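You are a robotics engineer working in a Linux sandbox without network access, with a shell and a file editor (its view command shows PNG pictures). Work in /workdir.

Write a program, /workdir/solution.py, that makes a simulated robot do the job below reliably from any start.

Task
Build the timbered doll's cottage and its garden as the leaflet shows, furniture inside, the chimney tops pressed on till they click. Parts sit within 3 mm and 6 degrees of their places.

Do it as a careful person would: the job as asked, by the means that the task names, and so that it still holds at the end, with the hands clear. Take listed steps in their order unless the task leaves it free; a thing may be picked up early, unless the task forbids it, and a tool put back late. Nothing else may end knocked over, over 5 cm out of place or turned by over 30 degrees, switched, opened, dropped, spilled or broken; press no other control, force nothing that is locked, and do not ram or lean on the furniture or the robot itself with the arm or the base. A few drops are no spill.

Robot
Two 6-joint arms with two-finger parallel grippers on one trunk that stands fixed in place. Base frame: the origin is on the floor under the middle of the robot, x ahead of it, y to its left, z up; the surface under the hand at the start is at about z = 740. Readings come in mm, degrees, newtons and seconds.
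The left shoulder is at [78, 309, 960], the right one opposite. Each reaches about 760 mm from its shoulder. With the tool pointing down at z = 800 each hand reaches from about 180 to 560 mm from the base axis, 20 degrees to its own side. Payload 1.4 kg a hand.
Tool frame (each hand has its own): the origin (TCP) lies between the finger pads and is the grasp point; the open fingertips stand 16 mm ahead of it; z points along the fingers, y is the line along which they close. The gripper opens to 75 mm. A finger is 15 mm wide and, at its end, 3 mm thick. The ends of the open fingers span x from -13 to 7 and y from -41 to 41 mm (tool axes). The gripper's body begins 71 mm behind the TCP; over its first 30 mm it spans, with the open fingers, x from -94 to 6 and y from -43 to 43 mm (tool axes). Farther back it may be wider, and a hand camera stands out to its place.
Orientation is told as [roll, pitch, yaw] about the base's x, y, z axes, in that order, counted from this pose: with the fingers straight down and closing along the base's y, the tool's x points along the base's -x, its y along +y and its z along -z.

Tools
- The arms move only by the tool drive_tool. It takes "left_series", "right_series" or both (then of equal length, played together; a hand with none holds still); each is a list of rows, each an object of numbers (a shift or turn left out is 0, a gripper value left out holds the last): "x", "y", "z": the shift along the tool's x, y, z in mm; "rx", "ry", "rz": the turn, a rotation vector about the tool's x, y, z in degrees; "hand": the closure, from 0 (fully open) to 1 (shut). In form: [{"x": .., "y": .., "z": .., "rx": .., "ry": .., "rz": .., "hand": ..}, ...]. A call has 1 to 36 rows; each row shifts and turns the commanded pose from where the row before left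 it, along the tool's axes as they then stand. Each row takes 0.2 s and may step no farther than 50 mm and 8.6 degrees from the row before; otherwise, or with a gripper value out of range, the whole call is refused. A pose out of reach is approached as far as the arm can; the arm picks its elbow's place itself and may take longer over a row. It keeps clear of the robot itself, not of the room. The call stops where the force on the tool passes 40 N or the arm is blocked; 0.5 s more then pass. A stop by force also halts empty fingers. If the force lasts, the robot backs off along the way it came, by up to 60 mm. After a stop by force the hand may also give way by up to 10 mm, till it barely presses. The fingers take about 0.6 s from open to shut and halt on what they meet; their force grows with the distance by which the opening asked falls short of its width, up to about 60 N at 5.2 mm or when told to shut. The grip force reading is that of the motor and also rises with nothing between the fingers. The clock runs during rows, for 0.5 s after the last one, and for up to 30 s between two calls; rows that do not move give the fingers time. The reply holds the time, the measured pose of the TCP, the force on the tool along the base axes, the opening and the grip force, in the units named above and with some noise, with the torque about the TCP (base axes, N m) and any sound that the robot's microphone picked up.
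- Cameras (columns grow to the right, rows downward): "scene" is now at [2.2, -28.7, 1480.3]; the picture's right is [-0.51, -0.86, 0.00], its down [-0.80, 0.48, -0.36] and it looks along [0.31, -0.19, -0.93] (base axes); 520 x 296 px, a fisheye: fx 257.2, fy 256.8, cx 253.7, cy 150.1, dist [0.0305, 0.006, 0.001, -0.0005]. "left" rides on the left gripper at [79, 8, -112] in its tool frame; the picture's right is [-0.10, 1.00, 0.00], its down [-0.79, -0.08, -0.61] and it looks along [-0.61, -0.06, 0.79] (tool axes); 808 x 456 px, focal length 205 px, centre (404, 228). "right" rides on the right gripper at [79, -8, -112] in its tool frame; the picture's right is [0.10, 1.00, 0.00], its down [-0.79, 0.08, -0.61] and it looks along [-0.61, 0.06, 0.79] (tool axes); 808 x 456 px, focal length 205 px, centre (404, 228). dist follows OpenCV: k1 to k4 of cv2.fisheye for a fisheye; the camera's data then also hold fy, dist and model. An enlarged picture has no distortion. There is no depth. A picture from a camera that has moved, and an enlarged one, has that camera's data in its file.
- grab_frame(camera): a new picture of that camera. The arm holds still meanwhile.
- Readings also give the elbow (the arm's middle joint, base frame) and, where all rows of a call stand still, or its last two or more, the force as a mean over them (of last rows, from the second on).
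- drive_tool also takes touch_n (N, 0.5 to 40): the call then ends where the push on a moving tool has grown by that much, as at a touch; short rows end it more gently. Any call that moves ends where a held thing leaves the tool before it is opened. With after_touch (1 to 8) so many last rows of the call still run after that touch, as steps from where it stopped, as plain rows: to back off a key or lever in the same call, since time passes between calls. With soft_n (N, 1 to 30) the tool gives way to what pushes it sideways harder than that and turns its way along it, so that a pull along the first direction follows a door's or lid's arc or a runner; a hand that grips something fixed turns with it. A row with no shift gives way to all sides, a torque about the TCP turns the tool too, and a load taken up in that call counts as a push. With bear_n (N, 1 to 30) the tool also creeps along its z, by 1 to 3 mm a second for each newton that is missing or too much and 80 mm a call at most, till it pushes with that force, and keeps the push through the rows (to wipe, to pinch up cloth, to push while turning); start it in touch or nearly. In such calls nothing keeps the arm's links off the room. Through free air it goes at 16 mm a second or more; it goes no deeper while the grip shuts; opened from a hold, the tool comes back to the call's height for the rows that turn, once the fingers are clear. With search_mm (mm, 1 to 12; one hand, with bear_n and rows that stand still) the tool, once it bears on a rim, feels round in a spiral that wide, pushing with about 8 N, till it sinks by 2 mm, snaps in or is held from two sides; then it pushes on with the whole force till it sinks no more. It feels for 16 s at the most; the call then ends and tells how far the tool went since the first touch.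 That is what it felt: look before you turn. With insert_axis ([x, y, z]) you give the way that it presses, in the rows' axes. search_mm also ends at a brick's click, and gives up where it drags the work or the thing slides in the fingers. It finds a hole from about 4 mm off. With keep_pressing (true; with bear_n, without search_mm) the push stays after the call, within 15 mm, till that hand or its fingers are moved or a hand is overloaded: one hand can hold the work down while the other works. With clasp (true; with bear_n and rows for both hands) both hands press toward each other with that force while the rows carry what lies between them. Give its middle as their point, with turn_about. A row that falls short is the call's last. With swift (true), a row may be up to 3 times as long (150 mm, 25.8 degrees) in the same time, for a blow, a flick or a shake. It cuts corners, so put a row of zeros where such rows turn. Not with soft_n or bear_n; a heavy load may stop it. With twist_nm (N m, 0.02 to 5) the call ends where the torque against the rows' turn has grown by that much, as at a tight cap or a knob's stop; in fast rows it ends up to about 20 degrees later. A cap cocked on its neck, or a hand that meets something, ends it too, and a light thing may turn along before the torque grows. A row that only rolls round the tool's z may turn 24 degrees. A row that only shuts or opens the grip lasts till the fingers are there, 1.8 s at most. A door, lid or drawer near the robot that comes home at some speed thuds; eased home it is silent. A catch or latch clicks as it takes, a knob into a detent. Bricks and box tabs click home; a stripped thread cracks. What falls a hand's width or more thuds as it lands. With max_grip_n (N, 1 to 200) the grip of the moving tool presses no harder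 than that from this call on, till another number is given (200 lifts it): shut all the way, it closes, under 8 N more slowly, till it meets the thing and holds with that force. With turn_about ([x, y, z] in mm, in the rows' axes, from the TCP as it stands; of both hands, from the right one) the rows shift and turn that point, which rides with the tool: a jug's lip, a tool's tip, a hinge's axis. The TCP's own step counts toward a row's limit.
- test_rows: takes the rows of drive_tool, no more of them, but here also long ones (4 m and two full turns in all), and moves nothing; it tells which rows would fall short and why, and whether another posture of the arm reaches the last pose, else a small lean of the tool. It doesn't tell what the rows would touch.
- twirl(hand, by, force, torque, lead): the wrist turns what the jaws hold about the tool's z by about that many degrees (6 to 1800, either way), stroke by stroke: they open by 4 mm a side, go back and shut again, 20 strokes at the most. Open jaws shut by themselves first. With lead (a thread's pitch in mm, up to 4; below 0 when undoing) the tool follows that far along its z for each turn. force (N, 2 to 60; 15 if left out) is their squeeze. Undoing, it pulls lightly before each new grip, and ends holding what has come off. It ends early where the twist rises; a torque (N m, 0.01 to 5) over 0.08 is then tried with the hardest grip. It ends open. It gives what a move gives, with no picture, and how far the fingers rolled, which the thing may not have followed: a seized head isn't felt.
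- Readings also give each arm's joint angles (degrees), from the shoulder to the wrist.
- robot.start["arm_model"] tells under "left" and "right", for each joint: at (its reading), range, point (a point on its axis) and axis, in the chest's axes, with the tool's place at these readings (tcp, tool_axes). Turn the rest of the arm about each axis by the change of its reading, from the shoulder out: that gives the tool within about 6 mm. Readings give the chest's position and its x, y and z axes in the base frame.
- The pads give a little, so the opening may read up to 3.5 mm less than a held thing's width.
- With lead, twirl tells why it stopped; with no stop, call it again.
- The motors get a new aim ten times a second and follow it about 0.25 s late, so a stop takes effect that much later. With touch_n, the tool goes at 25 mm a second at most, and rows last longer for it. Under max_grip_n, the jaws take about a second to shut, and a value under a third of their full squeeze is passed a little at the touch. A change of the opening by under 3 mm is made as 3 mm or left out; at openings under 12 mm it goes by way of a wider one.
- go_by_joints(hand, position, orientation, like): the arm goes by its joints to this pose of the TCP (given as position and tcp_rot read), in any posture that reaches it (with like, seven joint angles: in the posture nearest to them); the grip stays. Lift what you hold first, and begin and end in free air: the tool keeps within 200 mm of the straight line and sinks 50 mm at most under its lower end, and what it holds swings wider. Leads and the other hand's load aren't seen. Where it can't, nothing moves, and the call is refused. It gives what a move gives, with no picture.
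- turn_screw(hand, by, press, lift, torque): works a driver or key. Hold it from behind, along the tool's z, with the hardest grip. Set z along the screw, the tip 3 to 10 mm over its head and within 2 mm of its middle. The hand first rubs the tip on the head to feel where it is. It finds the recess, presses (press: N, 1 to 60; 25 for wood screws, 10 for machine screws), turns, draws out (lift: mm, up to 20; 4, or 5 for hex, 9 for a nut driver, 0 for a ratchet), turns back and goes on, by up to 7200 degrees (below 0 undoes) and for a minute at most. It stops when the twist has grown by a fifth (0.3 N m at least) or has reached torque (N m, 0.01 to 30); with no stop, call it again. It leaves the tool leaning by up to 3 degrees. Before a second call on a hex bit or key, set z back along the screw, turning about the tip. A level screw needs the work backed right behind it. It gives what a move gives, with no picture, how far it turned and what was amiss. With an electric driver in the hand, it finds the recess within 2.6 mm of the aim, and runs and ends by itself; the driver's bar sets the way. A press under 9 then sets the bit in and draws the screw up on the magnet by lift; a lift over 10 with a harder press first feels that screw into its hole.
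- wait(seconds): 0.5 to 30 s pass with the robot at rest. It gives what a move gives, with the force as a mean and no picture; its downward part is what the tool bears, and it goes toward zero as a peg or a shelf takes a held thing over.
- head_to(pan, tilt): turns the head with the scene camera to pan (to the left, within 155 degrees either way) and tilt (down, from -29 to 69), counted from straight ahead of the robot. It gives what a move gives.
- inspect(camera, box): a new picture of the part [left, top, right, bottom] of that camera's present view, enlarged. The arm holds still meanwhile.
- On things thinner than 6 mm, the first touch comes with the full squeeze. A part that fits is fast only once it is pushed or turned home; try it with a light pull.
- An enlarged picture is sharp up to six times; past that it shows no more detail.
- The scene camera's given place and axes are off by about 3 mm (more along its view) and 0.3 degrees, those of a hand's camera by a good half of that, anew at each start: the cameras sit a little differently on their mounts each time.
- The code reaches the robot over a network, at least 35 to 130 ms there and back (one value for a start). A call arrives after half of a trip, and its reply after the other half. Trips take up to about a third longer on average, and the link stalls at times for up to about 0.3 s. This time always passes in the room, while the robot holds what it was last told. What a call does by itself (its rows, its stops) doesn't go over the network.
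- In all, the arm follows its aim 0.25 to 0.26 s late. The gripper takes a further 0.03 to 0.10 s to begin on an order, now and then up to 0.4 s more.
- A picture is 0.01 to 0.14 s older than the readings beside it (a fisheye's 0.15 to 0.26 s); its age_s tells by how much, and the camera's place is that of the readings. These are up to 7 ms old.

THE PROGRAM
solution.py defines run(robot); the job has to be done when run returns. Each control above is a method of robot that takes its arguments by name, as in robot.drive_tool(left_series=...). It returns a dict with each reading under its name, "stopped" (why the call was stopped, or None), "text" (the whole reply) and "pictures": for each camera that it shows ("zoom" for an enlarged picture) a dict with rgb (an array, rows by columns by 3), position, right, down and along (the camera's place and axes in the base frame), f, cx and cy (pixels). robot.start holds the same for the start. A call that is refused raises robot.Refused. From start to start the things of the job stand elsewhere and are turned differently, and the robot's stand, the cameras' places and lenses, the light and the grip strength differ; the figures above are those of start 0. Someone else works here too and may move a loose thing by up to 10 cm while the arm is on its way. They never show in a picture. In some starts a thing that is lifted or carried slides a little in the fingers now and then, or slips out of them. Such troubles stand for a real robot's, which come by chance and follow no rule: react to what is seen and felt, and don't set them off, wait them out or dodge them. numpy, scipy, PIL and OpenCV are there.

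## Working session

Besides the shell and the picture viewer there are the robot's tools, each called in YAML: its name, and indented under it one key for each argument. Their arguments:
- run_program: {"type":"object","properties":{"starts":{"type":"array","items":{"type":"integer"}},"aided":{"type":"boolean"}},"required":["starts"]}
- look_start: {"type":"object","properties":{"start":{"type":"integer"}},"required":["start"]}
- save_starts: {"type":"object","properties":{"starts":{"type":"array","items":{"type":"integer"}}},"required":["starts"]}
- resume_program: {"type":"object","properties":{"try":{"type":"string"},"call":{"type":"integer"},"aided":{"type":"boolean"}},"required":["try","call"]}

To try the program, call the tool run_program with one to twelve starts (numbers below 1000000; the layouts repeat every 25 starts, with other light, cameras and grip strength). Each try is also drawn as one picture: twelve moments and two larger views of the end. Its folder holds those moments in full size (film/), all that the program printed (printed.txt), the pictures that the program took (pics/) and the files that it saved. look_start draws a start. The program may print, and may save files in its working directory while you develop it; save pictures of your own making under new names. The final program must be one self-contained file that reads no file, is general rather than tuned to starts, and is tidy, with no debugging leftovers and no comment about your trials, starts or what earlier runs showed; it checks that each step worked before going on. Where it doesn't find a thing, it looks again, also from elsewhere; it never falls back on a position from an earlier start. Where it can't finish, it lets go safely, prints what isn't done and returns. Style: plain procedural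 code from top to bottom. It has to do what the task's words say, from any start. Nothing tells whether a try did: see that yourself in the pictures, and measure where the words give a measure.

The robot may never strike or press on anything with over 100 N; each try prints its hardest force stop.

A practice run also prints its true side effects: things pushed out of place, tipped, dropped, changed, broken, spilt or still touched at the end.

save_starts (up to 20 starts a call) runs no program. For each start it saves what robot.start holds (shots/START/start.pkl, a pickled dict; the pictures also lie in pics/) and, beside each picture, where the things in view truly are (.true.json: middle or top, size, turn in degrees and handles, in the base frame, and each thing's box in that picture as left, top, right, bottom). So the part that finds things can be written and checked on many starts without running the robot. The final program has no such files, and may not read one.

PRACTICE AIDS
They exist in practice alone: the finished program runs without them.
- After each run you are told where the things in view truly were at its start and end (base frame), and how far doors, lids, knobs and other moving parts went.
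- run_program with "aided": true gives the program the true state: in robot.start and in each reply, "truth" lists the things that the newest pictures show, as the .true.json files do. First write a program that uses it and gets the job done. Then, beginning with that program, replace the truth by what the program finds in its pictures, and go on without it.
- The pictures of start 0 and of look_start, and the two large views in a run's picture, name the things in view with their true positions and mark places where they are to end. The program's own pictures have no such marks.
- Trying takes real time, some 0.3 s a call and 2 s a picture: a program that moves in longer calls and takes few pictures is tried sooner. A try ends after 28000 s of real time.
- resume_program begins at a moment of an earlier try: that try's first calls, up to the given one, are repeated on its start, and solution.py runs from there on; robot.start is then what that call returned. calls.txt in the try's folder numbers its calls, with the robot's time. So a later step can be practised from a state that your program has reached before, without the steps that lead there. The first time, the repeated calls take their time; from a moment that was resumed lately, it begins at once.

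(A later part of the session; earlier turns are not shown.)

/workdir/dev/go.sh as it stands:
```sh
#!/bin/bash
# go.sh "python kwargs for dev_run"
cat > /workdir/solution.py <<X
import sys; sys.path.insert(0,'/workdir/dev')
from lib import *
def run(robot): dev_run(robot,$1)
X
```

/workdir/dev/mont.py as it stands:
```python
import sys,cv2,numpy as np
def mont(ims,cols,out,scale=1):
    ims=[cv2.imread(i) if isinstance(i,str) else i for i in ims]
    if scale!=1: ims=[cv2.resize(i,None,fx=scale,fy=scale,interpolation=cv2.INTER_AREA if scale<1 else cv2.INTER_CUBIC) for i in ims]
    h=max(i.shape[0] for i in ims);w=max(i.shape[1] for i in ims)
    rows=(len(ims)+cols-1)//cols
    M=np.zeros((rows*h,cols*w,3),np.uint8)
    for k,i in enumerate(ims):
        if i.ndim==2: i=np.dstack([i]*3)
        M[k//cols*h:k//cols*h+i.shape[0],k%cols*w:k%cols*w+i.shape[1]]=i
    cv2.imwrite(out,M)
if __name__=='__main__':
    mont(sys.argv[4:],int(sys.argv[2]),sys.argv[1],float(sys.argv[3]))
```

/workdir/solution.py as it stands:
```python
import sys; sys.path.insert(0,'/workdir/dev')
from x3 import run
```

```bash
cd /workdir && cat src/y_run.py src/i_work.py
```

```text
# ---------------------------------------------------------------------------
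# The job
# ---------------------------------------------------------------------------

def new_job(robot):
    job = {"robot": robot, "arms": {hand: make_arm(robot.start, hand) for hand in HANDS}, "parts": [], "clicks": 0,
           "dice": np.random.default_rng(0), "eye": np.eye(4), "kit": pose((520, 0, 749))}
    holders = list(HOLDERS)
    for name, goal, depth in STEPS:
        holder = next((holder for holder in holders if holder[0] == name), None)
        job["parts"].append({"kind": name, "goal": goal, "depth": depth, "hand": None, "done": False,
                             "seen at": np.zeros(3), "examined": True, "doubted": False, "tried": [],
                             "T": flat_pose(*holders.pop(holders.index(holder))[1:3]) if holder else None})
    for arm, side in zip(job["arms"].values(), (1, -1)):
        arm["kit"] = inverse(job["kit"])
        arm["park"] = solve_joints(arm, pose((200, 420 * side, 980), turn(Z, 30 * side) @ DOWN))[0]
    return job


def get_bearings(job):
    """Finds the kit and learns the arms' errors; tells whether the kit was found."""
    for hand, arm in job["arms"].items():
        drive(job, hand, eased(arm, arm["q"], arm["park"], 70))
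    if not any(find_kit(job, pan) for pan in (0, -15, 15)):
        return False
    for hand in HANDS:
        calibrate_mount(job, hand)
        attempt(job, calibrate_arm, hand)
        attempt(job, park, hand)
    DEBUG_save(job, "calibrated")
    return True


def recover(job):
    """After a mishap: notes what has slipped from the fingers and frees the hands."""
    for hand, arm in job["arms"].items():
        if arm["held"] and not holds(job, arm["held"]):
            note_free(job, arm["held"], None)
        if room_around(job, hand) < 8:
            get_clear(job, hand)


def attempt(job, step, *arguments):
    """Does a step and returns its result; after a mishap it frees the hands and returns None."""
    try:
        return step(job, *arguments)
    except (Mishap, job["robot"].Refused, ValueError) as mishap:
        DEBUG_trace(mishap)
        print(f"{step.__name__}: {mishap}")
    if step is not recover:
        attempt(job, recover)
    return None


def advance(job, part):
    """Does the next thing for a part; returns False if there is nothing that can be done."""
    if not part["hand"] and part["T"] is None:
        return survey(job, [part], part["seen at"])
    if not part["hand"] and not part["examined"]:
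        examine(job, part)
        part["done"] = is_home(job, part)
    elif needs_pressing(job, part):
        press_home(job, part)
    else:
        leg = next_leg(job, part)
        DEBUG_leg(job, part, leg)
        if leg is None:
            return False
        {"take": take, "table": set_down, "hand": hand_over, "goal": fit_in}[leg["to"]](job, part, leg)
    return True


def put_away(job, part):
    """Puts a held part down wherever there is room for it."""
    kind, arm, ground = KINDS[part["kind"]], job["arms"][part["hand"]], ground_of(job)
    grounds = widened(ground)
    legs = [some_of(stances(arm, held_grip(part), variants(kind, place), 40, grounds, leans), 0)
            for leans in (LEANS[:1], LEANS) for place in resting_places(job, kind, ground, rests_of(kind))]
    for leg in sorted(legs, key=lambda leg: leg["cost"]):
        if np.isfinite(leg["cost"]) and arm_fits(job, part, part["hand"], leg["tool"]):
            DEBUG(part["kind"], "table (put away)")
            return set_down(job, part, leg, blindly=True)


def build_in(job, part):
    """Gets one part into its place; tells whether that worked. Where it is stuck, it puts the part down and looks anew."""
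    dead_ends = failures = legs = 0
    for _ in range(50):
        went_on = attempt(job, advance, part)
        dead_ends += went_on is False
        failures = 0 if went_on else failures + 1
        legs = legs + 1 if part["hand"] else 0
        if part["done"] or dead_ends > 4:
            break
        if part["hand"] and (went_on is False or failures > 1 or legs > 5):
            attempt(job, put_away, part)
        elif went_on is False:
            part["examined"] = False
    for _ in range(4):
        if part["hand"]:
            attempt(job, put_away, part)
    return part["done"]


def build(job):
    attempt(job, survey, missing_parts(job), (0, 500))
    DEBUG_save(job, "surveyed")
    for part in job["parts"]:
        if not part["done"] and not build_in(job, part) and (part["hand"] or part["kind"] not in ("pot", "barrel", "tree", "fence")):
            break
        DEBUG_save(job, part["kind"])
    for hand in HANDS * 2:
        attempt(job, park, hand)


def run(robot):
    job = new_job(robot)
    if attempt(job, get_bearings):
        build(job)
    left = [part["kind"] for part in job["parts"] if not part["done"]]
    print("Not done: " + ", ".join(left) if left else "The cottage and its garden are built.")


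# ---------------------------------------------------------------------------
# Taking, passing and fitting parts
# ---------------------------------------------------------------------------

FIRM, LIGHT = 200, 8  # limits of the grip's force


def nearest_variant(kind, T, like):
    """The pose that puts a part where T does and is most like the pose like."""
    if not kind["turns"]:
        R = T[:3, :3].T @ like[:3, :3]
        return T @ flat_pose(0, 0, 0, np.degrees(np.arctan2(R[1, 0] - R[0, 1], R[0, 0] + R[1, 1])))
    return min(variants(kind, T), key=lambda variant: gap(variant, like)[1])


def foot_errors(kind, T, goal):
    """How far the corners of a part's underside are beside their places at the most, and how far above them."""
    points = kind["shape"]["points"]
    foot = box_corners(points[points[:, 2] < 3].min(0), points[points[:, 2] < 3].max(0)) * [1, 1, 0] * bool(kind["turns"])
    errors = apply(T, foot) - apply(goal, foot)
    return np.linalg.norm(errors[:, :2], axis=1).max(), errors[:, 2].max()


def opening_for(job, part, hand, tool, width):
    """How wide the fingers may be opened around a part without meeting anything."""
    around = surroundings(job, hand, [part])
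    rooms = {extra: clearance(around, finger_points(tool, width + extra), 3) for extra in (12, 9, 6)}
    return next(width + extra for extra, room in rooms.items() if room > rooms[6] - 0.3)


def holds(job, part):
    return job["arms"][part["hand"]]["width"] > max(part["width"] - 4.5, 0.6)


def note_held(job, part, hand, leg, tool):
    """Notes that a hand has shut on a part, having aimed for the pose tool."""
    slide = twist_between(np.eye(4), inverse(tool) @ tool_of(job["arms"][hand])) * [1, 0, 1, 0, 1, 0]
    job["arms"][hand]["held"] = part
    part.update({"hand": hand, "T": None, "in hand": inverse(leg["G"] @ nudged(np.eye(4), slide)), "width": leg["width"],
                 "pad": leg["pad"], "expected": leg["expected"], "likeness": 0.7})


def note_free(job, part, T):
    part.update({"seen at": part_pose(job, part)[:3, 3], "T": T, "examined": False})
    job["arms"][part["hand"]]["held"], part["hand"] = None, None


def close_on(job, hand, tool, width, newtons=FIRM):
    """Slides the open fingers over a part to the true pose tool, and shuts them; tells whether they hold it."""
    arm = job["arms"][hand]
    approach(job, hand, backed(tool, BACK_OFF + 6), backed(tool, 20))
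    for tolerance in (1.2, 1.5, 1.8, 4):
        error = approach(job, hand, backed(tool, 16), tool)
        DEBUG("   close_on", error[:3], np.degrees(error[3:]))
        if "out of reach" in job["reply"]["text"] and np.linalg.norm(error[:3]) > 3:
            break
        if np.linalg.norm(error[:3]) < tolerance:
            set_opening(job, hand, 0, max_grip_n=newtons)
            DEBUG("   grip", arm["width"], width, job["reply"][hand + "_grasp_force"])
            return max(width - 4.5, 0.6) < arm["width"] < width + (2 if newtons == FIRM else 6)
    return False


def lift(job, hand, rise, **options):
    """Raises the tool straight up, and then further from the shoulder."""
    arm, tool = job["arms"][hand], tool_of(job["arms"][hand])
    aims = aims_through(arm, line(tool, shifted(tool, rise * Z), 7)) if rise else [arm["aim"]]
    q = solve_joints(arm, aims[-1])[0]
    drive(job, hand, aims + eased(arm, q, q - [0, 3.5, 0, 0, 0, 0], 30), still=0, **options)


def withdraw(job, hand, opening):
    """Opens the fingers and draws them back."""
    tool = tool_of(job["arms"][hand])
    set_opening(job, hand, opening)
    glide(job, hand, line(tool, shifted(backed(tool, BACK_OFF), 3 * Z), 7))


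def take(job, part, leg):
    """Picks a part up, unless a last look shows that it does not lie as was thought."""
    hand, kind, thought = leg["hand"], KINDS[part["kind"]], part["T"]
    opening = opening_for(job, part, hand, leg["tool"], leg["width"] + abs(leg["lean"]) / 3)
    part["tried"].append((hand, leg["tool"]))
    arrive(job, hand, backed(leg["tool"], BACK_OFF), opening)
    take_stock(job, hand, corners_of(kind, thought, 90), part)
    view, bodies = look(job, hand, corners_of(kind, thought, 8)), scenery(job, [part])
    T, _, found = fit_near(kind, [view], bodies, thought, spread((1.5, 1.5, 0.5), (1, 1, 2.5)))
    DEBUG("   last look %.2f" % found, twist_between(thought, T)[:3], np.degrees(twist_between(thought, T)[3:]))
    DEBUG_view(view, bodies, dict(part, T=T), "take")
    if not is_there(kind, T, [view], bodies, found) or gap(T, thought)[0] > 5 or gap(T, thought)[1] > 8:
        part["doubted"] = not part["doubted"]
        if part["doubted"]:
            part["examined"] = False
            return
        # It has just been found there again, so this camera is at fault.
        T = thought
    part.update({"T": T, "doubted": False})
    # Leaning pads would wrench a part that stands in a slot, so they hold it lightly till it is out.
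    tool = T @ inverse(thought) @ leg["tool"]
    if not close_on(job, hand, tool, leg["width"], LIGHT if leg["lean"] else FIRM):
        part["examined"] = False
        withdraw(job, hand, opening)
        return
    note_held(job, part, hand, leg, tool)
    lift(job, hand, rise_at(part, T))
    if leg["lean"]:
        set_opening(job, hand, 0, max_grip_n=FIRM)
        DEBUG("   tightened", job["arms"][hand]["width"], job["reply"][hand + "_grasp_force"])


def find_in_hand(job, part, views, bodies):
    """Where a part that has slid or turned between the pads may be now."""
    kind, tool, dice = KINDS[part["kind"]], tool_of(job["arms"][part["hand"]]), job["dice"]
    views = [weigh(view, bodies, 4) for view in views]

    def vary(trials, step):
        slide = dice.normal(0, step, (len(trials), 3))
        return jostled(kind, trials, np.c_[4 * slide[:, :2] @ tool[:3, [0, 2]].T, 0.2 * slide[:, 2:] * tool[:3, 1]])

    seeds = vary(np.tile(part_pose(job, part), (1500, 1, 1)), 2.5)
    return climb(seeds, lambda trials: support_for(kind, trials, views)[0], vary)[0][0]


def is_pinched(job, part, T):
    """Whether a part at T would have anything between the pads."""
    x, y, z = apply(inverse(tool_of(job["arms"][part["hand"]])) @ T, KINDS[part["kind"]]["skin"]).T
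    between = y[(np.abs(z) < 16) & (x < FINGER_FRONT) & (x > np.interp(z, *np.array(FINGER)[::-1, :2].T))]
    return len(between) > 0 and abs(between.max() + between.min()) < 5


def measure_held(job, part, hands, points=np.zeros((0, 3))):
    """Finds how a held part sits in the hand, from views that also take in points; returns the views."""
    kind, T = KINDS[part["kind"]], part_pose(job, part)
    if not holds(job, part):
        raise Mishap(f"the {part['kind']} has slipped out")
    views, bodies = [look(job, hand, np.r_[corners_of(kind, T), points]) for hand in hands], scenery(job, [part])
    seen, cov, found = fit_near(kind, views, bodies, T, spread(2, 2))
    if found < 0.8 * part["likeness"] or not is_there(kind, seen, views, bodies, found):
        wider = [look(job, hand, np.r_[corners_of(kind, T, 25), points]) for hand in hands]
        guess = fit_part(kind, wider, bodies, find_in_hand(job, part, wider, bodies), spread(2, 3), (14, 8, 5, 3))[0]
        again = fit_part(kind, views, bodies, guess, spread(2, 2), (8, 5, 3, 2))
        DEBUG("   searched in hand %.2f -> %.2f" % (found, again[2]), gap(seen, again[0]))
        if again[2] > max(found + 0.1, 0.45) and is_pinched(job, part, again[0]) and is_there(kind, again[0], views, bodies, again[2]):
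            seen, cov, found = again
    DEBUG("   held %.2f" % found, ["%.2f" % v["found"] for v in views], twist_between(T, seen)[:3], np.degrees(twist_between(T, seen)[3:]), "sd", np.sqrt(np.diag(cov))[:3])
    DEBUG_view(views, bodies, dict(part, T=seen), "held")
    if found < 0.3:
        raise Mishap(f"the {part['kind']} cannot be made out in the hand")
    part.update({"in hand": inverse(tool_of(job["arms"][part["hand"]])) @ seen, "likeness": found})
    return views


def let_go(job, part):
    hand = part["hand"]
    relax(job, hand)
    opening = opening_for(job, part, hand, tool_of(job["arms"][hand]), part["width"])
    note_free(job, part, part_pose(job, part))
    withdraw(job, hand, opening)


def stand_up(job, part, lean, hands):
    """Loosens the grip on a panel that leans in the mouths of its grooves, and nudges it upright so that it slides down."""
    hand, kind, T = part["hand"], KINDS[part["kind"]], part_pose(job, part)
    tool, pad, goal = tool_of(job["arms"][hand]), apply(T, part["pad"]), nearest_variant(kind, part["goal"], T)
    wrist, slack = apply(tool, WRIST), 4 + 10 * np.tan(np.radians(abs(lean) + 8))
    axis = np.cross(pad - wrist, -unit(T[:3, 2] * [1, 1, 0]))
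    relax(job, hand)
    note_free(job, part, T)
    set_opening(job, hand, part["width"] + 2 * slack)
    last = tool
    for further in (-1, 2, 5, 8):
        angle = np.degrees((part["pad"][2] * np.sin(np.radians(abs(lean))) + slack + further) / np.linalg.norm(axis))
        nudge = turned(tool, turn(axis, angle), wrist)
        glide(job, hand, line(last, nudge, 1.5), still=4)
        views, last = [look(job, watcher, corners_of(kind, goal, 8)) for watcher in hands], nudge
        seen, _, found = fit_part(kind, views, scenery(job, [part]), goal, spread(1, 1), (5, 3, 2))
        DEBUG("   nudged", further, "found %.2f" % found, gap(seen, goal))
        if found > 0.55 and gap(seen, goal)[0] < 2:
            break
    withdraw(job, hand, part["width"] + 2 * slack + 3)


def set_down(job, part, leg, blindly=False):
    """Puts a held part on the mat, to be taken anew."""
    hand = part["hand"]
    arm = job["arms"][hand]
    arrive(job, hand, shifted(leg["tool"], 18 * Z))
    if not blindly:
        measure_held(job, part, [hand])
    tool = leg["T"] @ inverse(part["in hand"])
    if gap(tool, leg["tool"])[0] > 6 or gap(tool, leg["tool"])[1] > 8:
        return
    approach(job, hand, shifted(tool, 24 * Z), shifted(tool, 6 * Z))
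    drive(job, hand, [aim_for(arm, T) for T in line(shifted(tool, 6 * Z), tool, 3)] + [aim_for(arm, tool, -2 * Z)])
    let_go(job, part)
    part["T"] = leg["T"]
    lift(job, hand, 0)


def hand_over(job, part, leg):
    """Passes a held part to the other hand."""
    giver, taker = part["hand"], other_hand(part["hand"])
    thought, width = part["in hand"], part["width"]
    park(job, taker)
    travel(job, giver, joints_for(job["arms"][giver], leg["T"] @ inverse(thought)))
    grip = leg["turn"] @ leg["G"]
    travel(job, taker, joints_for(job["arms"][taker], backed(part_pose(job, part) @ grip, STAND_OFF)), leg["width"] + 12)
    approach(job, taker, backed(part_pose(job, part) @ grip, STAND_OFF - 3), backed(part_pose(job, part) @ grip, 45), 0.9)
    measure_held(job, part, [taker, giver])
    if gap(thought, part["in hand"])[0] > 4 or gap(thought, part["in hand"])[1] > 6:
        return
    tool = part_pose(job, part) @ grip
    if not close_on(job, taker, tool, leg["width"]):
        withdraw(job, taker, leg["width"] + 12)
        return
    job["arms"][giver]["held"] = None
    note_held(job, part, taker, leg, tool)
    withdraw(job, giver, width + 12)
    glide(job, giver, line(tool_of(job["arms"][giver]), backed(tool_of(job["arms"][giver]), 30), 15), still=0)
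    park(job, giver)


def call_watcher(job, hand, part, points):
    """Brings the other hand's camera to see a part, by points, from another side than a hand's own; returns the hands that see.

    A turned part shows well enough from straight across, where the fingers hide less of it.
    """
    helper, arm = other_hand(hand), job["arms"][hand]
    own = unit(((tool_of(arm) @ arm["mount"])[:3, 3] - points.mean(0)) * [1, 1, not KINDS[part["kind"]]["turns"]])
    return [hand] + [helper] * go_to_view(job, helper, points, lambda sides: 4 * (sides @ own) ** 2 + 2.5 * sides[:, 2] ** 2, subject=part)


def measure_bearer(job, part, views):
    bearer = bearer_of(job, part)
    if bearer:
        T, _, found = fit_near(KINDS[bearer["kind"]], views, scenery(job, [bearer]), bearer["T"], spread(0.8, 0.5))
        DEBUG("   bearer %.2f" % found, twist_between(bearer["goal"], T)[:3], np.degrees(twist_between(bearer["goal"], T)[3:]))
        bearer["T"] = T if found > 0.4 else bearer["T"]


def fit_in(job, part, leg):
    """Lowers a held part into its place, guided by the cameras, and lets it go."""
    hand, kind, depth = part["hand"], KINDS[part["kind"]], part["depth"]
    arm, lean = job["arms"][hand], turn(np.cross(leg["tool"][:3, 1], Z), leg["lean"])

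    def place(sunk):
        goal = nearest_variant(kind, goal_of(job, part), leg["T"])
        return pose(goal[:3, 3] + (depth - sunk) * Z, lean @ goal[:3, :3])

    def tool(sunk):
        return place(sunk) @ inverse(part["in hand"])

    def measure():
        measure_bearer(job, part, measure_held(job, part, hands, mouth))

    def errors(sunk):
        return foot_errors(kind, part_pose(job, part), place(sunk))

    def lower(start, end, newtons):
        aims = [aim_for(arm, T) for T in line(tool(start), tool(end), 4)]
        drive(job, hand, aims + [aim_for(arm, tool(end), -Z * newtons * share) for share in (0.5, 1)])
        DEBUG("   lowered to", end, "errors %.2f %.2f" % errors(end), arm["force"])

    planned, mouth = tool(0), corners_of(kind, place(0), 6) * [1, 1, 0] + (place(0)[2, 3] + 2) * Z
    part["tried"].append((hand, planned))
    arrive(job, hand, tool(-12))
    hands = call_watcher(job, hand, part, np.r_[mouth, corners_of(kind, place(-4), 0) if kind["turns"] else spots_on(kind, place(-12))])
    measure()
    if gap(planned, tool(0))[0] > 6 or gap(planned, tool(0))[1] > 7:
        return
    first, loose = min(leg["sunk"], 8), leg["lean"] or part["kind"] == "pot"
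    for attempt in range(12):
        for rehearsal in range(6):
            approach(job, hand, tool(-4 - RUN_UP), tool(-4))
            DEBUG("   hover %.2f %.2f" % errors(-4))
            if errors(-4)[0] < 0.5 + 0.1 * rehearsal and abs(errors(-4)[1]) < 3:
                break
        measure()
        DEBUG("   aligned %.2f %.2f" % errors(-4))
        if errors(-4)[0] < 0.9 + 0.05 * attempt:
            lower(-4, first, 1 if leg["lean"] else 3)
            measure()
            DEBUG("   entered %.2f %.2f" % errors(first))
            if errors(first)[1] < (first - 2.5 if loose else 1.3 + 0.25 * (first - 3)):
                break
    else:
        lift(job, hand, 15)
        raise Mishap(f"the {part['kind']} does not go in")
    if leg["sunk"] > first:
        lower(first, leg["sunk"], 3)
    if leg["lean"]:
        stand_up(job, part, leg["lean"], hands)
    else:
        let_go(job, part)
    check_placed(job, part, hands)
    lift(job, hand, 0)


def check_placed(job, part, hands):
    """Measures how a part that was let go sits, and marks it done if that is well."""
    kind, bodies, left_at = KINDS[part["kind"]], scenery(job, [part]), part["T"]
    goal = nearest_variant(kind, goal_of(job, part), left_at)
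    part.update({"T": goal, "examined": False})
    views = [look(job, hand, np.r_[corners_of(kind, goal, 8), corners_of(kind, left_at, 8)]) for hand in hands]
    T, _, found = fit_near(kind, views, bodies, goal, spread(2, 2))
    if found < 0.6:
        fits = [fit_part(kind, views, bodies, guess, spread(2, 2), (14, 8, 5, 3, 2)) for guess in line(goal, left_at, 6)]
        T, _, found = max(fits + [(T, None, found + 0.05)], key=lambda result: result[2])
    DEBUG("   placed %.2f off %.2f angle %.2f" % (found, *gap(T, nearest_variant(kind, goal, T))), T[:3, 3] - part["goal"][:3, 3])
    DEBUG_view(views, bodies, dict(part, T=T), "placed")
    if is_there(kind, T, views, bodies, found):
        part.update({"T": T, "examined": True})
        part["done"] = is_home(job, part)


def is_home(job, part):
    """Whether a part sits well in its place. A pot has to click first."""
    if part["T"] is None or part["kind"] == "pot" or not part["tried"]:
        return False
    off, angle = gap(part["T"], nearest_variant(KINDS[part["kind"]], goal_of(job, part), part["T"]))
    # The chimney and its pots will share the roof's error.
    return angle < 3.5 and off < (min(1.3 + 0.15 * len(part["tried"]), 2.2) if part["kind"] == "roof" else 2)


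def needs_pressing(job, part):
    """Whether a pot stands on its peg and has yet to click."""
    if part["kind"] != "pot" or part["hand"] or part["T"] is None:
        return False
    beside, above = foot_errors(KINDS["pot"], part["T"], goal_of(job, part))
    return beside < 2.5 and above < 6 and part["T"][2, 2] > 0.97


def pressing_pose(job, part, top):
    """The hand, and the pose of its shut fingertips, that can best press straight down on a point."""
    angles = np.stack(np.meshgrid(np.arange(0, 360, 20), np.arange(178, 135, -7), np.arange(0, 360, 20)), -1).reshape(-1, 3)
    tools = np.tile(np.eye(4), (len(angles), 1, 1))
    tools[:, :3, :3] = Rotation.from_euler("ZYZ", angles, degrees=True).as_matrix()
    weights = np.exp(-(tools[:, 2, :3] @ FINGERTIPS.T) / 0.4)
    tools[:, :3, 3] = top - np.einsum("ijk,ik->ij", tools[:, :3, :3], weights @ FINGERTIPS / weights.sum(1, keepdims=True))
    room, options = room_costs(tools, np.zeros(len(tools)), widened(ground_of(job, [part]))), []
    for hand, arm in job["arms"].items():
        cost = room + reach_costs(arm, tools, 25) + bad_luck(part, hand, tools)
        for k in np.argsort(cost)[:min(60, np.isfinite(cost).sum())]:
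            give = gap(aim_for(arm, tools[k]), aim_for(arm, tools[k], -20 * Z))[0]
            options.append((cost[k] + give / 25, hand, k))
    return next(((hand, tools[k]) for _, hand, k in sorted(options) if arm_fits(job, part, hand, tools[k])), (None, None))


def press_home(job, part):
    """Presses a pot down with shut fingertips, harder and harder, till it clicks."""
    kind, height = KINDS[part["kind"]], KINDS[part["kind"]]["shape"]["high"][:, 2].max()
    thought = apply(part["T"], height * Z)
    hand, tool = pressing_pose(job, part, thought)
    if hand is None:
        raise Mishap("no way to press on the pot")
    arm, clicks = job["arms"][hand], job["clicks"]
    part["tried"].append((hand, tool))
    arrive(job, hand, shifted(tool, 14 * Z), 0)
    hands = call_watcher(job, hand, part, spots_on(kind, part["T"]))
    views = [look(job, watcher, corners_of(kind, part["T"], 20)) for watcher in hands]
    T, _, found = fit_near(kind, views, scenery(job, [part]), part["T"], spread(1.5, 1))
    part["T"] = T if found > 0.4 else part["T"]
    tool = shifted(tool, apply(part["T"], height * Z) - thought)
    for tolerance in (0.8, 1.0, 1.2, 1.5):
        error = approach(job, hand, shifted(tool, (5 + RUN_UP) * Z), shifted(tool, 5 * Z))
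        DEBUG("   over the pot %.2f" % found, error[:3], "tilt %.0f" % angle_between(tool[:3, 2], -Z))
        if np.linalg.norm(error[:2]) < tolerance:
            break
    try:
        glide(job, hand, line(shifted(tool, 5 * Z), tool, 3), still=0)
        for newtons in range(8, 36, 3):
            drive(job, hand, [aim_for(arm, tool, -Z * share) for share in (newtons - 2, newtons)], still=1)
            DEBUG("   pressed", newtons, twist_between(tool, tool_of(arm))[:3], arm["force"], job["clicks"])
            if job["clicks"] > clicks:
                break
        drive(job, hand, [aim_for(arm, tool, -Z * share) for share in range(newtons - 3, 0, -4)], still=0)
    except Mishap as mishap:
        print(f"pressing the pot: {mishap}")
    if job["clicks"] > clicks:
        part.update({"T": goal_of(job, part), "done": True})
    drive(job, hand, [aim_for(arm, T, heading=-1) for T in line(tool, shifted(tool, 24 * Z), 8)])
    if part["done"]:
        measure_bearer(job, part, [look(job, watcher, corners_of(kind, part["T"], 30)) for watcher in hands])
        part["T"] = goal_of(job, part)
    else:
        check_placed(job, part, hands)
```

```bash
cd /workdir && dev/go.sh "" && cat dev/lib.py && cat dev/sum.py
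```

```text
import glob,pickle,sys,time,os
for _k in('OMP','OPENBLAS','MKL'): os.environ[_k+'_NUM_THREADS']='1'
for _f in sorted(glob.glob('/workdir/src/[a-y]_*.py')): exec(compile(open(_f).read(),_f,'exec'))
cv2.setNumThreads(1);np.set_printoptions(precision=2,suppress=True,linewidth=160)
def render(view,bodies,step=1):
    w,h=view['size'];g=np.mgrid[0:h:step,0:w:step];px=np.c_[g[1].ravel(),g[0].ravel()].astype(float)
    out=np.concatenate([(lambda r:lit(r[1],r[2][:,2:]))(cast(bodies,view['T'][:3,3],rays(view,px[i:i+20000]))) for i in range(0,len(px),20000)])
    return out.reshape(g.shape[1:]+(3,))
def bgr(im,gamma=1): return np.ascontiguousarray((255*(np.clip(im,0,255)/255.)**gamma).astype(np.uint8)[...,::-1])
def overlay(view,bodies,wanted=None,scale=2,gamma=.75,crop=None):
    im=cv2.resize(bgr(view['image'],gamma),None,fx=scale,fy=scale,interpolation=cv2.INTER_CUBIC)
    e=visible_edges(view,bodies,range(len(bodies)) if wanted is None else wanted,pitch=2,most=4000)
    if len(e['at']):
        px=project(view,edge_points(e,bodies))[0]
        off,q=edge_matches(view,e,px,3);r,w=pick_matches(off,q,np.zeros(len(px)),1.)
        for p,ww in zip(px,w):
            cv2.circle(im,tuple(int(v) for v in ((p+.5)*scale-.5)*16),12,(255,255,0) if ww>.1 else (255,0,255),-1,cv2.LINE_AA,4)
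    if crop is not None:
        c=(project(view,np.array(crop[0],float))[0]*scale).astype(int);r=crop[1]
        im=cv2.getRectSubPix(im,(2*r,2*r),(float(c[0]),float(c[1])))
    return im
from mont import mont
def ortho(views,z,x0,x1,y0,y1,s=2.,grid=50):
    xs=np.arange(x1,x0,-1/s);ys=np.arange(y1,y0,-1/s)
    G=np.stack(np.broadcast_arrays(xs[:,None],ys[None,:],z),-1);out=np.zeros(G.shape,np.float32);best=np.zeros(G.shape[:2])
    for v in views:
        px,d=project(v,G);m=np.minimum(px,v['size']-1-px).min(-1);im=cv2.remap(v['image'],px.astype(np.float32),None,cv2.INTER_LINEAR)
        k=(m>best)&(d>0);out[k]=im[k];best[k]=m[k]
    im=bgr(out,.8)
    if grid:
        for x in range(int(x0//grid+1)*grid,int(x1),grid): cv2.putText(im,str(x),(0,int((x1-x)*s)+4),0,.4,(255,0,0));cv2.line(im,(35,int((x1-x)*s)),(45,int((x1-x)*s)),(255,0,0))
        for y in range(int(y0//grid+1)*grid,int(y1),grid): cv2.putText(im,str(y),(int((y1-y)*s)-10,10),0,.4,(255,0,0));cv2.line(im,(int((y1-y)*s),14),(int((y1-y)*s),24),(255,0,0))
        for x in range(int(x0//grid+1)*grid,int(x1),grid):
            for y in range(int(y0//grid+1)*grid,int(y1),grid): cv2.drawMarker(im,(int((y1-y)*s),int((x1-x)*s)),(255,0,0),0,5)
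    return im
def planeview(view,T,a,b,c,val,ra,rb,s=6.,grid=10,gamma=.6):
    """rectify on plane coord c=val of frame T; image right = axis a, image up = axis b"""
    u=np.arange(ra[0],ra[1],1/s);w=np.arange(rb[1],rb[0],-1/s);G=np.zeros((len(w),len(u),3));G[...,a]=u[None];G[...,b]=w[:,None];G[...,c]=val
    px=project(view,apply(T,G))[0];im=bgr(cv2.remap(view['image'],px.astype(np.float32),None,cv2.INTER_CUBIC),gamma)
    for x in range(int(ra[0]//grid+1)*grid,int(ra[1]),grid):
        cv2.putText(im,str(x),(int((x-ra[0])*s)-8,10),0,.35,(255,0,0))
        for y in range(int(rb[0]//grid+1)*grid,int(rb[1]),grid):
            cv2.drawMarker(im,(int((x-ra[0])*s),int((rb[1]-y)*s)),(0,0,255),0,4);cv2.putText(im,str(y),(0,int((rb[1]-y)*s)+4),0,.35,(255,0,0))
    return im
exec(compile(open('/workdir/dev/debug.py').read(),'/workdir/dev/debug.py','exec'))
import sys,glob,re
# sum.py RUN [starts]  one line per part: calls, legs, retries, mishaps
for d in sorted(glob.glob('/workdir/runs/%s_start*'%sys.argv[1]),key=lambda d:int(d.split('start')[1])):
    s=d.split('start')[1]
    if sys.argv[2:] and s not in sys.argv[2].split(','): continue
    out=[];last=0;legs='';mis=[];pl='';end=''
    def flush(name,c):
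        global last,legs,mis,pl
        odd=legs not in('tG','') or mis or c-last>75
        out.append('%s%s'%(name[:5]+(':%d'%c if odd else ''),('[%s %d%s%s]'%(legs[:14],c-last,pl,' !'+','.join(dict.fromkeys(mis)) if mis else '') if odd else '')))
        last=c;legs='';mis=[];pl=''
    for l in open(d+'/log.txt'):
        m=re.match(r'\s*(\d+) (.*)',l)
        if not m: continue
        c,t=int(m[1]),m[2]
        if t.startswith('SAVED') and not t.startswith('SAVED held'):
            nm=t.split(' clock')[0][6:];end=' clock'+t.split(' clock')[1]
            if nm in('calibrated','surveyed'): out.append('%s:%d'%(nm[:4],c));last=c
            else: flush(nm,c)
        elif re.match(r'[a-z][a-z ]+ (take|goal|table|hand) ',t) and not t.startswith(('PRINT','MISHAP')): legs+={'take':'t','goal':'G','table':'T','hand':'H'}[re.match(r'[a-z ]+? (take|goal|table|hand) ',t)[1]]
        elif 'NO LEG' in t: legs+='N'
        elif t.startswith(('MISHAP','PRINT')): mis.append(re.sub(r'^(MISHAP|PRINT) \S+ (the )?','',t)[:34])
        elif t.strip().startswith('placed'): pl=' p'+t.split()[3]
        elif t.strip().startswith('over the pot'): legs+='P'
    if legs or mis: flush('END',c)
    print('S'+s,' '.join(out),end)
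```

run_program:
  starts: [1,4,6,11,14,15]

```text
start 1: the program ran to its end; ended at 6249 s after 3346 calls; force stops 1, the hardest at 40 N; side effects: none; picture: runs/044_start1/film.png
truly, at the start (base frame, mm): long wall panel middle [578.0, 302.0, 778.0], turned -90.0 degrees; red door panel middle [526.0, 390.0, 778.0], turned -90.0 degrees; side wall panel middle [474.0, 270.0, 778.0], turned -90.0 degrees; window panel middle [474.0, 390.0, 778.0], turned -90.0 degrees; side wall panel middle [526.0, 270.0, 778.0], turned -90.0 degrees; window panel middle [422.0, 252.0, 778.0], turned -90.0 degrees; brick fireplace middle [540.0, 441.0, 772.0], turned 38.0 degrees; stair flight middle [419.0, 437.0, 773.0], turned 165.0 degrees; loft floor middle [342.0, 305.0, 763.0], turned -90.0 degrees; gable panel middle [418.0, -145.0, 774.0], turned -90.0 degrees; gable panel middle [470.0, -145.0, 774.0], turned -90.0 degrees; attic cot middle [292.0, -301.0, 757.0], turned 88.0 degrees; slate roof middle [538.0, -316.0, 783.0], turned -147.0 degrees; chimney stack middle [371.0, -84.0, 764.0], turned -34.0 degrees; picket fence middle [388.0, 125.0, 763.0], turned -90.0 degrees; picket fence middle [388.0, 15.0, 763.0], turned -90.0 degrees
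truly, at the end (base frame, mm): red door panel middle [506.0, 72.0, 792.0], turned 90.0 degrees; side wall panel middle [546.0, 1.0, 792.0], turned 0.0 degrees; window panel middle [506.0, 27.0, 792.0], turned 90.0 degrees; window panel middle [506.0, 116.0, 792.0], turned -91.0 degrees; loft floor middle [547.0, 72.0, 835.0], turned -90.0 degrees; gable panel middle [547.0, 1.0, 851.0], turned 180.0 degrees; slate roof middle [547.0, 76.0, 860.0], turned -90.0 degrees; chimney stack middle [403.0, -44.0, 760.0], turned 37.0 degrees; picket fence middle [447.0, 123.0, 777.0], turned -90.0 degrees; picket fence middle [446.0, 19.0, 777.0], turned -90.0 degrees; tiny apple tree middle [519.0, 177.0, 798.0], turned -27.0 degrees; rain butt middle [509.0, -32.0, 775.0], turned -56.0 degrees; chimney top middle [546.0, 15.0, 896.0], turned -180.0 degrees; chimney top middle [409.0, 114.0, 755.0], turned -170.0 degrees
left: ['pot', 'pot']

start 4: the program ran to its end; ended at 3681 s after 2028 calls; force stops 0; side effects: none; picture: runs/044_start4/film.png
truly, at the start (base frame, mm): long wall panel middle [528.0, 202.0, 778.0], turned -90.0 degrees; red door panel middle [476.0, 290.0, 778.0], turned -90.0 degrees; side wall panel middle [424.0, 170.0, 778.0], turned -90.0 degrees; window panel middle [424.0, 290.0, 778.0], turned -90.0 degrees; side wall panel middle [476.0, 170.0, 778.0], turned -90.0 degrees; window panel middle [372.0, 152.0, 778.0], turned -90.0 degrees; brick fireplace middle [446.0, 373.0, 763.0], turned 97.0 degrees; stair flight middle [508.0, 377.0, 770.0], turned 52.0 degrees; loft floor middle [304.0, 330.0, 763.0], turned 165.0 degrees; gable panel middle [368.0, -245.0, 774.0], turned -90.0 degrees; gable panel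 middle [420.0, -245.0, 774.0], turned -90.0 degrees; attic cot middle [395.0, -328.0, 757.0], turned 77.0 degrees; slate roof middle [516.0, -365.0, 788.0], turned 2.0 degrees; chimney stack middle [242.0, -123.0, 764.0], turned 49.0 degrees; picket fence middle [338.0, 25.0, 763.0], turned -90.0 degrees; picket fence middle [338.0, -85.0, 763.0], turned -90.0 degrees
truly, at the end (base frame, mm): red door panel middle [455.0, -30.0, 792.0], turned -90.0 degrees; side wall panel middle [495.0, -100.0, 792.0], turned 180.0 degrees; window panel middle [455.0, -74.0, 792.0], turned -90.0 degrees; window panel middle [455.0, 15.0, 792.0], turned -90.0 degrees; loft floor middle [494.0, -29.0, 835.0], turned -90.0 degrees; gable panel middle [495.0, -99.0, 851.0], turned -180.0 degrees; slate roof middle [495.0, -24.0, 860.0], turned -90.0 degrees; chimney stack middle [420.0, -108.0, 774.0], turned -115.0 degrees; picket fence middle [395.0, 22.0, 777.0], turned -90.0 degrees; picket fence middle [395.0, -82.0, 777.0], turned -90.0 degrees; tiny apple tree middle [467.0, 77.0, 798.0], turned -89.0 degrees; rain butt middle [459.0, -132.0, 775.0], turned -13.0 degrees; chimney top middle [438.0, -106.0, 775.0], turned 75.0 degrees; chimney top middle [496.0, -99.0, 896.0], turned -174.0 degrees
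left: ['pot']

start 6: the program ran to its end; ended at 1817 s after 978 calls; force stops 0; side effects: cottage pot a is still touched; picture: runs/044_start6/film.png
truly, at the start (base frame, mm): long wall panel middle [528.0, 252.0, 778.0], turned -90.0 degrees; red door panel middle [476.0, 340.0, 778.0], turned -90.0 degrees; side wall panel middle [424.0, 220.0, 778.0], turned -90.0 degrees; window panel middle [424.0, 340.0, 778.0], turned -90.0 degrees; side wall panel middle [476.0, 220.0, 778.0], turned -90.0 degrees; window panel middle [372.0, 202.0, 778.0], turned -90.0 degrees; brick fireplace middle [365.0, 408.0, 772.0], turned 26.0 degrees; stair flight middle [532.0, 360.0, 773.0], turned -116.0 degrees; loft floor middle [292.0, 255.0, 763.0], turned -90.0 degrees; gable panel middle [368.0, -195.0, 774.0], turned -90.0 degrees; gable panel middle [420.0, -195.0, 774.0], turned -90.0 degrees; attic cot middle [236.0, -289.0, 756.0], turned 125.0 degrees; slate roof middle [538.0, -296.0, 788.0], turned 0.0 degrees; chimney stack middle [392.0, -357.0, 764.0], turned 107.0 degrees; picket fence middle [338.0, 75.0, 763.0], turned -90.0 degrees; picket fence middle [338.0, -35.0, 763.0], turned -90.0 degrees
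truly, at the end (base frame, mm): red door panel middle [455.0, 20.0, 792.0], turned 90.0 degrees; side wall panel middle [495.0, -50.0, 792.0], turned 0.0 degrees; window panel middle [455.0, -26.0, 792.0], turned 90.0 degrees; window panel middle [455.0, 65.0, 792.0], turned -90.0 degrees; loft floor middle [495.0, 19.0, 835.0], turned -90.0 degrees; gable panel middle [495.0, -51.0, 851.0], turned 180.0 degrees; slate roof middle [495.0, 19.0, 860.0], turned -90.0 degrees; chimney stack middle [495.0, -29.0, 906.0], turned 90.0 degrees; picket fence middle [338.0, 75.0, 763.0], turned -90.0 degrees; picket fence middle [338.0, -35.0, 763.0], turned -90.0 degrees; tiny apple tree middle [268.0, 87.0, 764.0], turned -124.0 degrees; rain butt middle [250.0, 148.0, 761.0], turned -178.0 degrees; chimney top middle [198.0, -424.0, 973.0], turned 128.0 degrees; chimney top middle [574.0, -157.0, 746.0], turned -68.0 degrees
left: ['pot', 'pot', 'barrel', 'tree', 'fence', 'fence']

start 11: the program ran to its end; ended at 1872 s after 1005 calls; force stops 0; side effects: none; picture: runs/044_start11/film.png
truly, at the start (base frame, mm): long wall panel middle [528.0, 152.0, 778.0], turned -90.0 degrees; red door panel middle [476.0, 240.0, 778.0], turned -90.0 degrees; side wall panel middle [424.0, 120.0, 778.0], turned -90.0 degrees; window panel middle [424.0, 240.0, 778.0], turned -90.0 degrees; side wall panel middle [476.0, 120.0, 778.0], turned -90.0 degrees; window panel middle [372.0, 102.0, 778.0], turned -90.0 degrees; brick fireplace middle [555.0, 293.0, 772.0], turned 23.0 degrees; stair flight middle [321.0, 330.0, 769.0], turned 112.0 degrees; loft floor middle [292.0, 155.0, 763.0], turned -90.0 degrees; gable panel middle [368.0, -295.0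, 774.0], turned -90.0 degrees; gable panel middle [420.0, -295.0, 774.0], turned -90.0 degrees; attic cot middle [294.0, -480.0, 754.0], turned 68.0 degrees; slate roof middle [500.0, -330.0, 788.0], turned -90.0 degrees; chimney stack middle [326.0, -401.0, 764.0], turned -176.0 degrees; picket fence middle [338.0, -25.0, 763.0], turned -90.0 degrees; picket fence middle [338.0, -135.0, 763.0], turned -90.0 degrees
truly, at the end (base frame, mm): red door panel middle [454.0, -80.0, 792.0], turned -90.0 degrees; side wall panel middle [495.0, -149.0, 792.0], turned -180.0 degrees; window panel middle [454.0, -125.0, 792.0], turned -90.0 degrees; window panel middle [454.0, -35.0, 792.0], turned -90.0 degrees; loft floor middle [494.0, -80.0, 835.0], turned -90.0 degrees; gable panel middle [494.0, -150.0, 851.0], turned 180.0 degrees; slate roof middle [494.0, -79.0, 860.0], turned -90.0 degrees; chimney stack middle [493.0, -127.0, 906.0], turned 90.0 degrees; picket fence middle [394.0, -28.0, 777.0], turned -90.0 degrees; picket fence middle [395.0, -132.0, 778.0], turned -90.0 degrees; tiny apple tree middle [466.0, 26.0, 798.0], turned -21.0 degrees; rain butt middle [458.0, -182.0, 775.0], turned -177.0 degrees; chimney top middle [493.0, -117.0, 922.0], turned -79.0 degrees; chimney top middle [493.0, -137.0, 922.0], turned -110.0 degrees
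left: []

start 14: the program ran to its end; ended at 2373 s after 1187 calls; force stops 0; side effects: none; picture: runs/044_start14/film.png
truly, at the start (base frame, mm): long wall panel middle [478.0, 102.0, 778.0], turned -90.0 degrees; red door panel middle [426.0, 190.0, 778.0], turned -90.0 degrees; side wall panel middle [374.0, 70.0, 778.0], turned -90.0 degrees; window panel middle [374.0, 190.0, 778.0], turned -90.0 degrees; side wall panel middle [426.0, 70.0, 778.0], turned -90.0 degrees; window panel middle [322.0, 52.0, 778.0], turned -90.0 degrees; brick fireplace middle [475.0, 228.0, 772.0], turned 139.0 degrees; stair flight middle [189.0, -15.0, 773.0], turned -170.0 degrees; loft floor middle [266.0, 251.0, 763.0], turned -178.0 degrees; gable panel middle [318.0, -345.0, 774.0], turned -90.0 degrees; gable panel middle [370.0, -345.0, 774.0], turned -90.0 degrees; attic cot middle [333.0, -442.0, 757.0], turned -73.0 degrees; slate roof middle [434.0, -491.0, 788.0], turned 89.0 degrees; chimney stack middle [232.0, -400.0, 764.0], turned 141.0 degrees; picket fence middle [288.0, -75.0, 763.0], turned -90.0 degrees; picket fence middle [288.0, -185.0, 763.0], turned -90.0 degrees
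truly, at the end (base frame, mm): red door panel middle [404.0, -130.0, 792.0], turned -91.0 degrees; side wall panel middle [444.0, -200.0, 792.0], turned 180.0 degrees; window panel middle [404.0, -175.0, 792.0], turned -90.0 degrees; window panel middle [404.0, -85.0, 792.0], turned -90.0 degrees; loft floor middle [444.0, -130.0, 835.0], turned -90.0 degrees; gable panel middle [444.0, -200.0, 851.0], turned -180.0 degrees; slate roof middle [444.0, -131.0, 860.0], turned -90.0 degrees; chimney stack middle [444.0, -179.0, 906.0], turned 90.0 degrees; picket fence middle [345.0, -78.0, 777.0], turned -90.0 degrees; picket fence middle [344.0, -182.0, 777.0], turned -90.0 degrees; tiny apple tree middle [417.0, -24.0, 798.0], turned -111.0 degrees; rain butt middle [409.0, -233.0, 775.0], turned 139.0 degrees; chimney top middle [444.0, -189.0, 922.0], turned -4.0 degrees; chimney top middle [444.0, -169.0, 922.0], turned 97.0 degrees; brown project board middle [350.0, -130.0, 751.0], turned -90.0 degrees; cottage base middle [416.0, -130.0, 787.0], turned -90.0 degrees
left: []

start 15: the program ran to its end; ended at 7132 s after 4021 calls; force stops 0; side effects: none; picture: runs/044_start15/film.png
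truly, at the start (base frame, mm): long wall panel middle [578.0, 202.0, 778.0], turned -90.0 degrees; red door panel middle [526.0, 290.0, 778.0], turned -90.0 degrees; side wall panel middle [474.0, 170.0, 778.0], turned -90.0 degrees; window panel middle [474.0, 290.0, 778.0], turned -90.0 degrees; side wall panel middle [526.0, 170.0, 778.0], turned -90.0 degrees; window panel middle [422.0, 152.0, 778.0], turned -90.0 degrees; brick fireplace middle [343.0, 340.0, 772.0], turned 82.0 degrees; stair flight middle [500.0, 211.0, 773.0], turned 95.0 degrees; loft floor middle [342.0, 205.0, 763.0], turned -90.0 degrees; gable panel middle [418.0, -245.0, 774.0], turned -90.0 degrees; gable panel middle [470.0, -245.0, 774.0], turned -90.0 degrees; attic cot middle [372.0, -365.0, 757.0], turned -5.0 degrees; slate roof middle [613.0, -334.0, 788.0], turned -11.0 degrees; chimney stack middle [373.0, -179.0, 764.0], turned -139.0 degrees; picket fence middle [388.0, 25.0, 763.0], turned -90.0 degrees; picket fence middle [388.0, -85.0, 763.0], turned -90.0 degrees
truly, at the end (base frame, mm): red door panel middle [504.0, -30.0, 792.0], turned -91.0 degrees; side wall panel middle [543.0, -100.0, 792.0], turned 0.0 degrees; window panel middle [504.0, -75.0, 792.0], turned -90.0 degrees; window panel middle [504.0, 15.0, 792.0], turned -90.0 degrees; loft floor middle [543.0, -31.0, 835.0], turned -90.0 degrees; gable panel middle [543.0, -105.0, 851.0], turned 180.0 degrees; slate roof middle [543.0, -37.0, 860.0], turned -90.0 degrees; chimney stack middle [381.0, -162.0, 764.0], turned -28.0 degrees; picket fence middle [444.0, 22.0, 777.0], turned -90.0 degrees; picket fence middle [444.0, -83.0, 777.0], turned -90.0 degrees; tiny apple tree middle [516.0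, 75.0, 798.0], turned -17.0 degrees; rain butt middle [508.0, -132.0, 775.0], turned 144.0 degrees; chimney top middle [484.0, -34.0, 769.0], turned 137.0 degrees; chimney top middle [400.0, -201.0, 755.0], turned -35.0 degrees
left: ['pot', 'pot']
```

```bash
cd /workdir && python3 dev/sum.py 044
```

```text
S1 cali:45 surv:77 stair firep long :232[tttG 73 p0.25] side  side  door windo windo loft cot:544[tTtG 71 p1.24] gable gable roof chimn pot:1776[tTtGGPttHGtTtG 1087 p17.86 !pot cannot be made out in the hand,pot: the left arm was stopped: sto] pot:2869[tGtTtGtTtGGtTt 1093 p13.78 !pot cannot be made out in the hand] barre:2987[tHG 118 p1.12] tree:3162[tTtGtG 175 p1.14] fence:3294[tGG 132 p1.95 !fence does not go in] fence  clock 6237 real 4835 cpu 1568
S4 cali:45 surv:90 stair firep long  side  side  door windo windo loft:529[tTtG 73 p0.24] cot:598[tTtG 69 p1.52] gable gable roof:740[tTtG 74 p0.76] chimn pot:844[tGPP 64 p1.77] pot:1849[tGPtGGPtGtTtG 1005 p10.21 !pot: the right arm was stopped: st,pot does not go in] barre tree fence fence  clock 3667 real 2864 cpu 808
S6 cali:45 surv:92 stair firep long  side  side  door windo windo loft cot:531[tTtG 70 p0.88] gable gable roof:708[tTtG 112 p1.59] chimn pot:892[tGPtGNNNNN 143 p0.57] END:978[tGPtNNNNN 86 p3.82 !pot: the right arm was stopped: st]  clock 1637 real 1371 cpu 318
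S11 cali:45 surv:92 stair:190[tTtG 98 p0.78] firep long  side  side  door windo windo loft cot:582[tTtG 94 p1.36] gable gable roof chimn pot:792[tGP 56 p1.56] pot:851[tGP 59 p1.73] barre tree fence fence  clock 1860 real 1494 cpu 344
S14 cali:46 surv:107 stair firep long  side  side  door windo:395[ttG 47 p0.31] windo loft cot gable gable roof chimn pot:835[tTtGGtGP 134 p1.66 !pot cannot be made out in the hand] pot:1004[tTtTtGGTtGP 169 p1.65 !pot cannot be made out in the hand] barre:1056[ttttG 52 p0.71 !right arm was stopped: stopped in ] tree:1122[tHG 66 p0.25] fence fence  clock 2368 real 1716 cpu 384
S15 cali:46 surv:75 stair:162[tTtG 87 p0.62] firep:236[tTtG 74 p0.35] long  side  side  door windo windo loft cot:664[tTtG 97 p1.03] gable gable roof:811[tTtG 77 p1.15] chimn pot:2085[tGPP 1234 p1.16 !pot: the right arm was stopped: st] pot:3742[tG 1657 p15.35] barre:3868[tGGTtG 126 p0.68 !barrel cannot be made out in the h] tree fence fence  clock 7118 real 5505 cpu 2026
```

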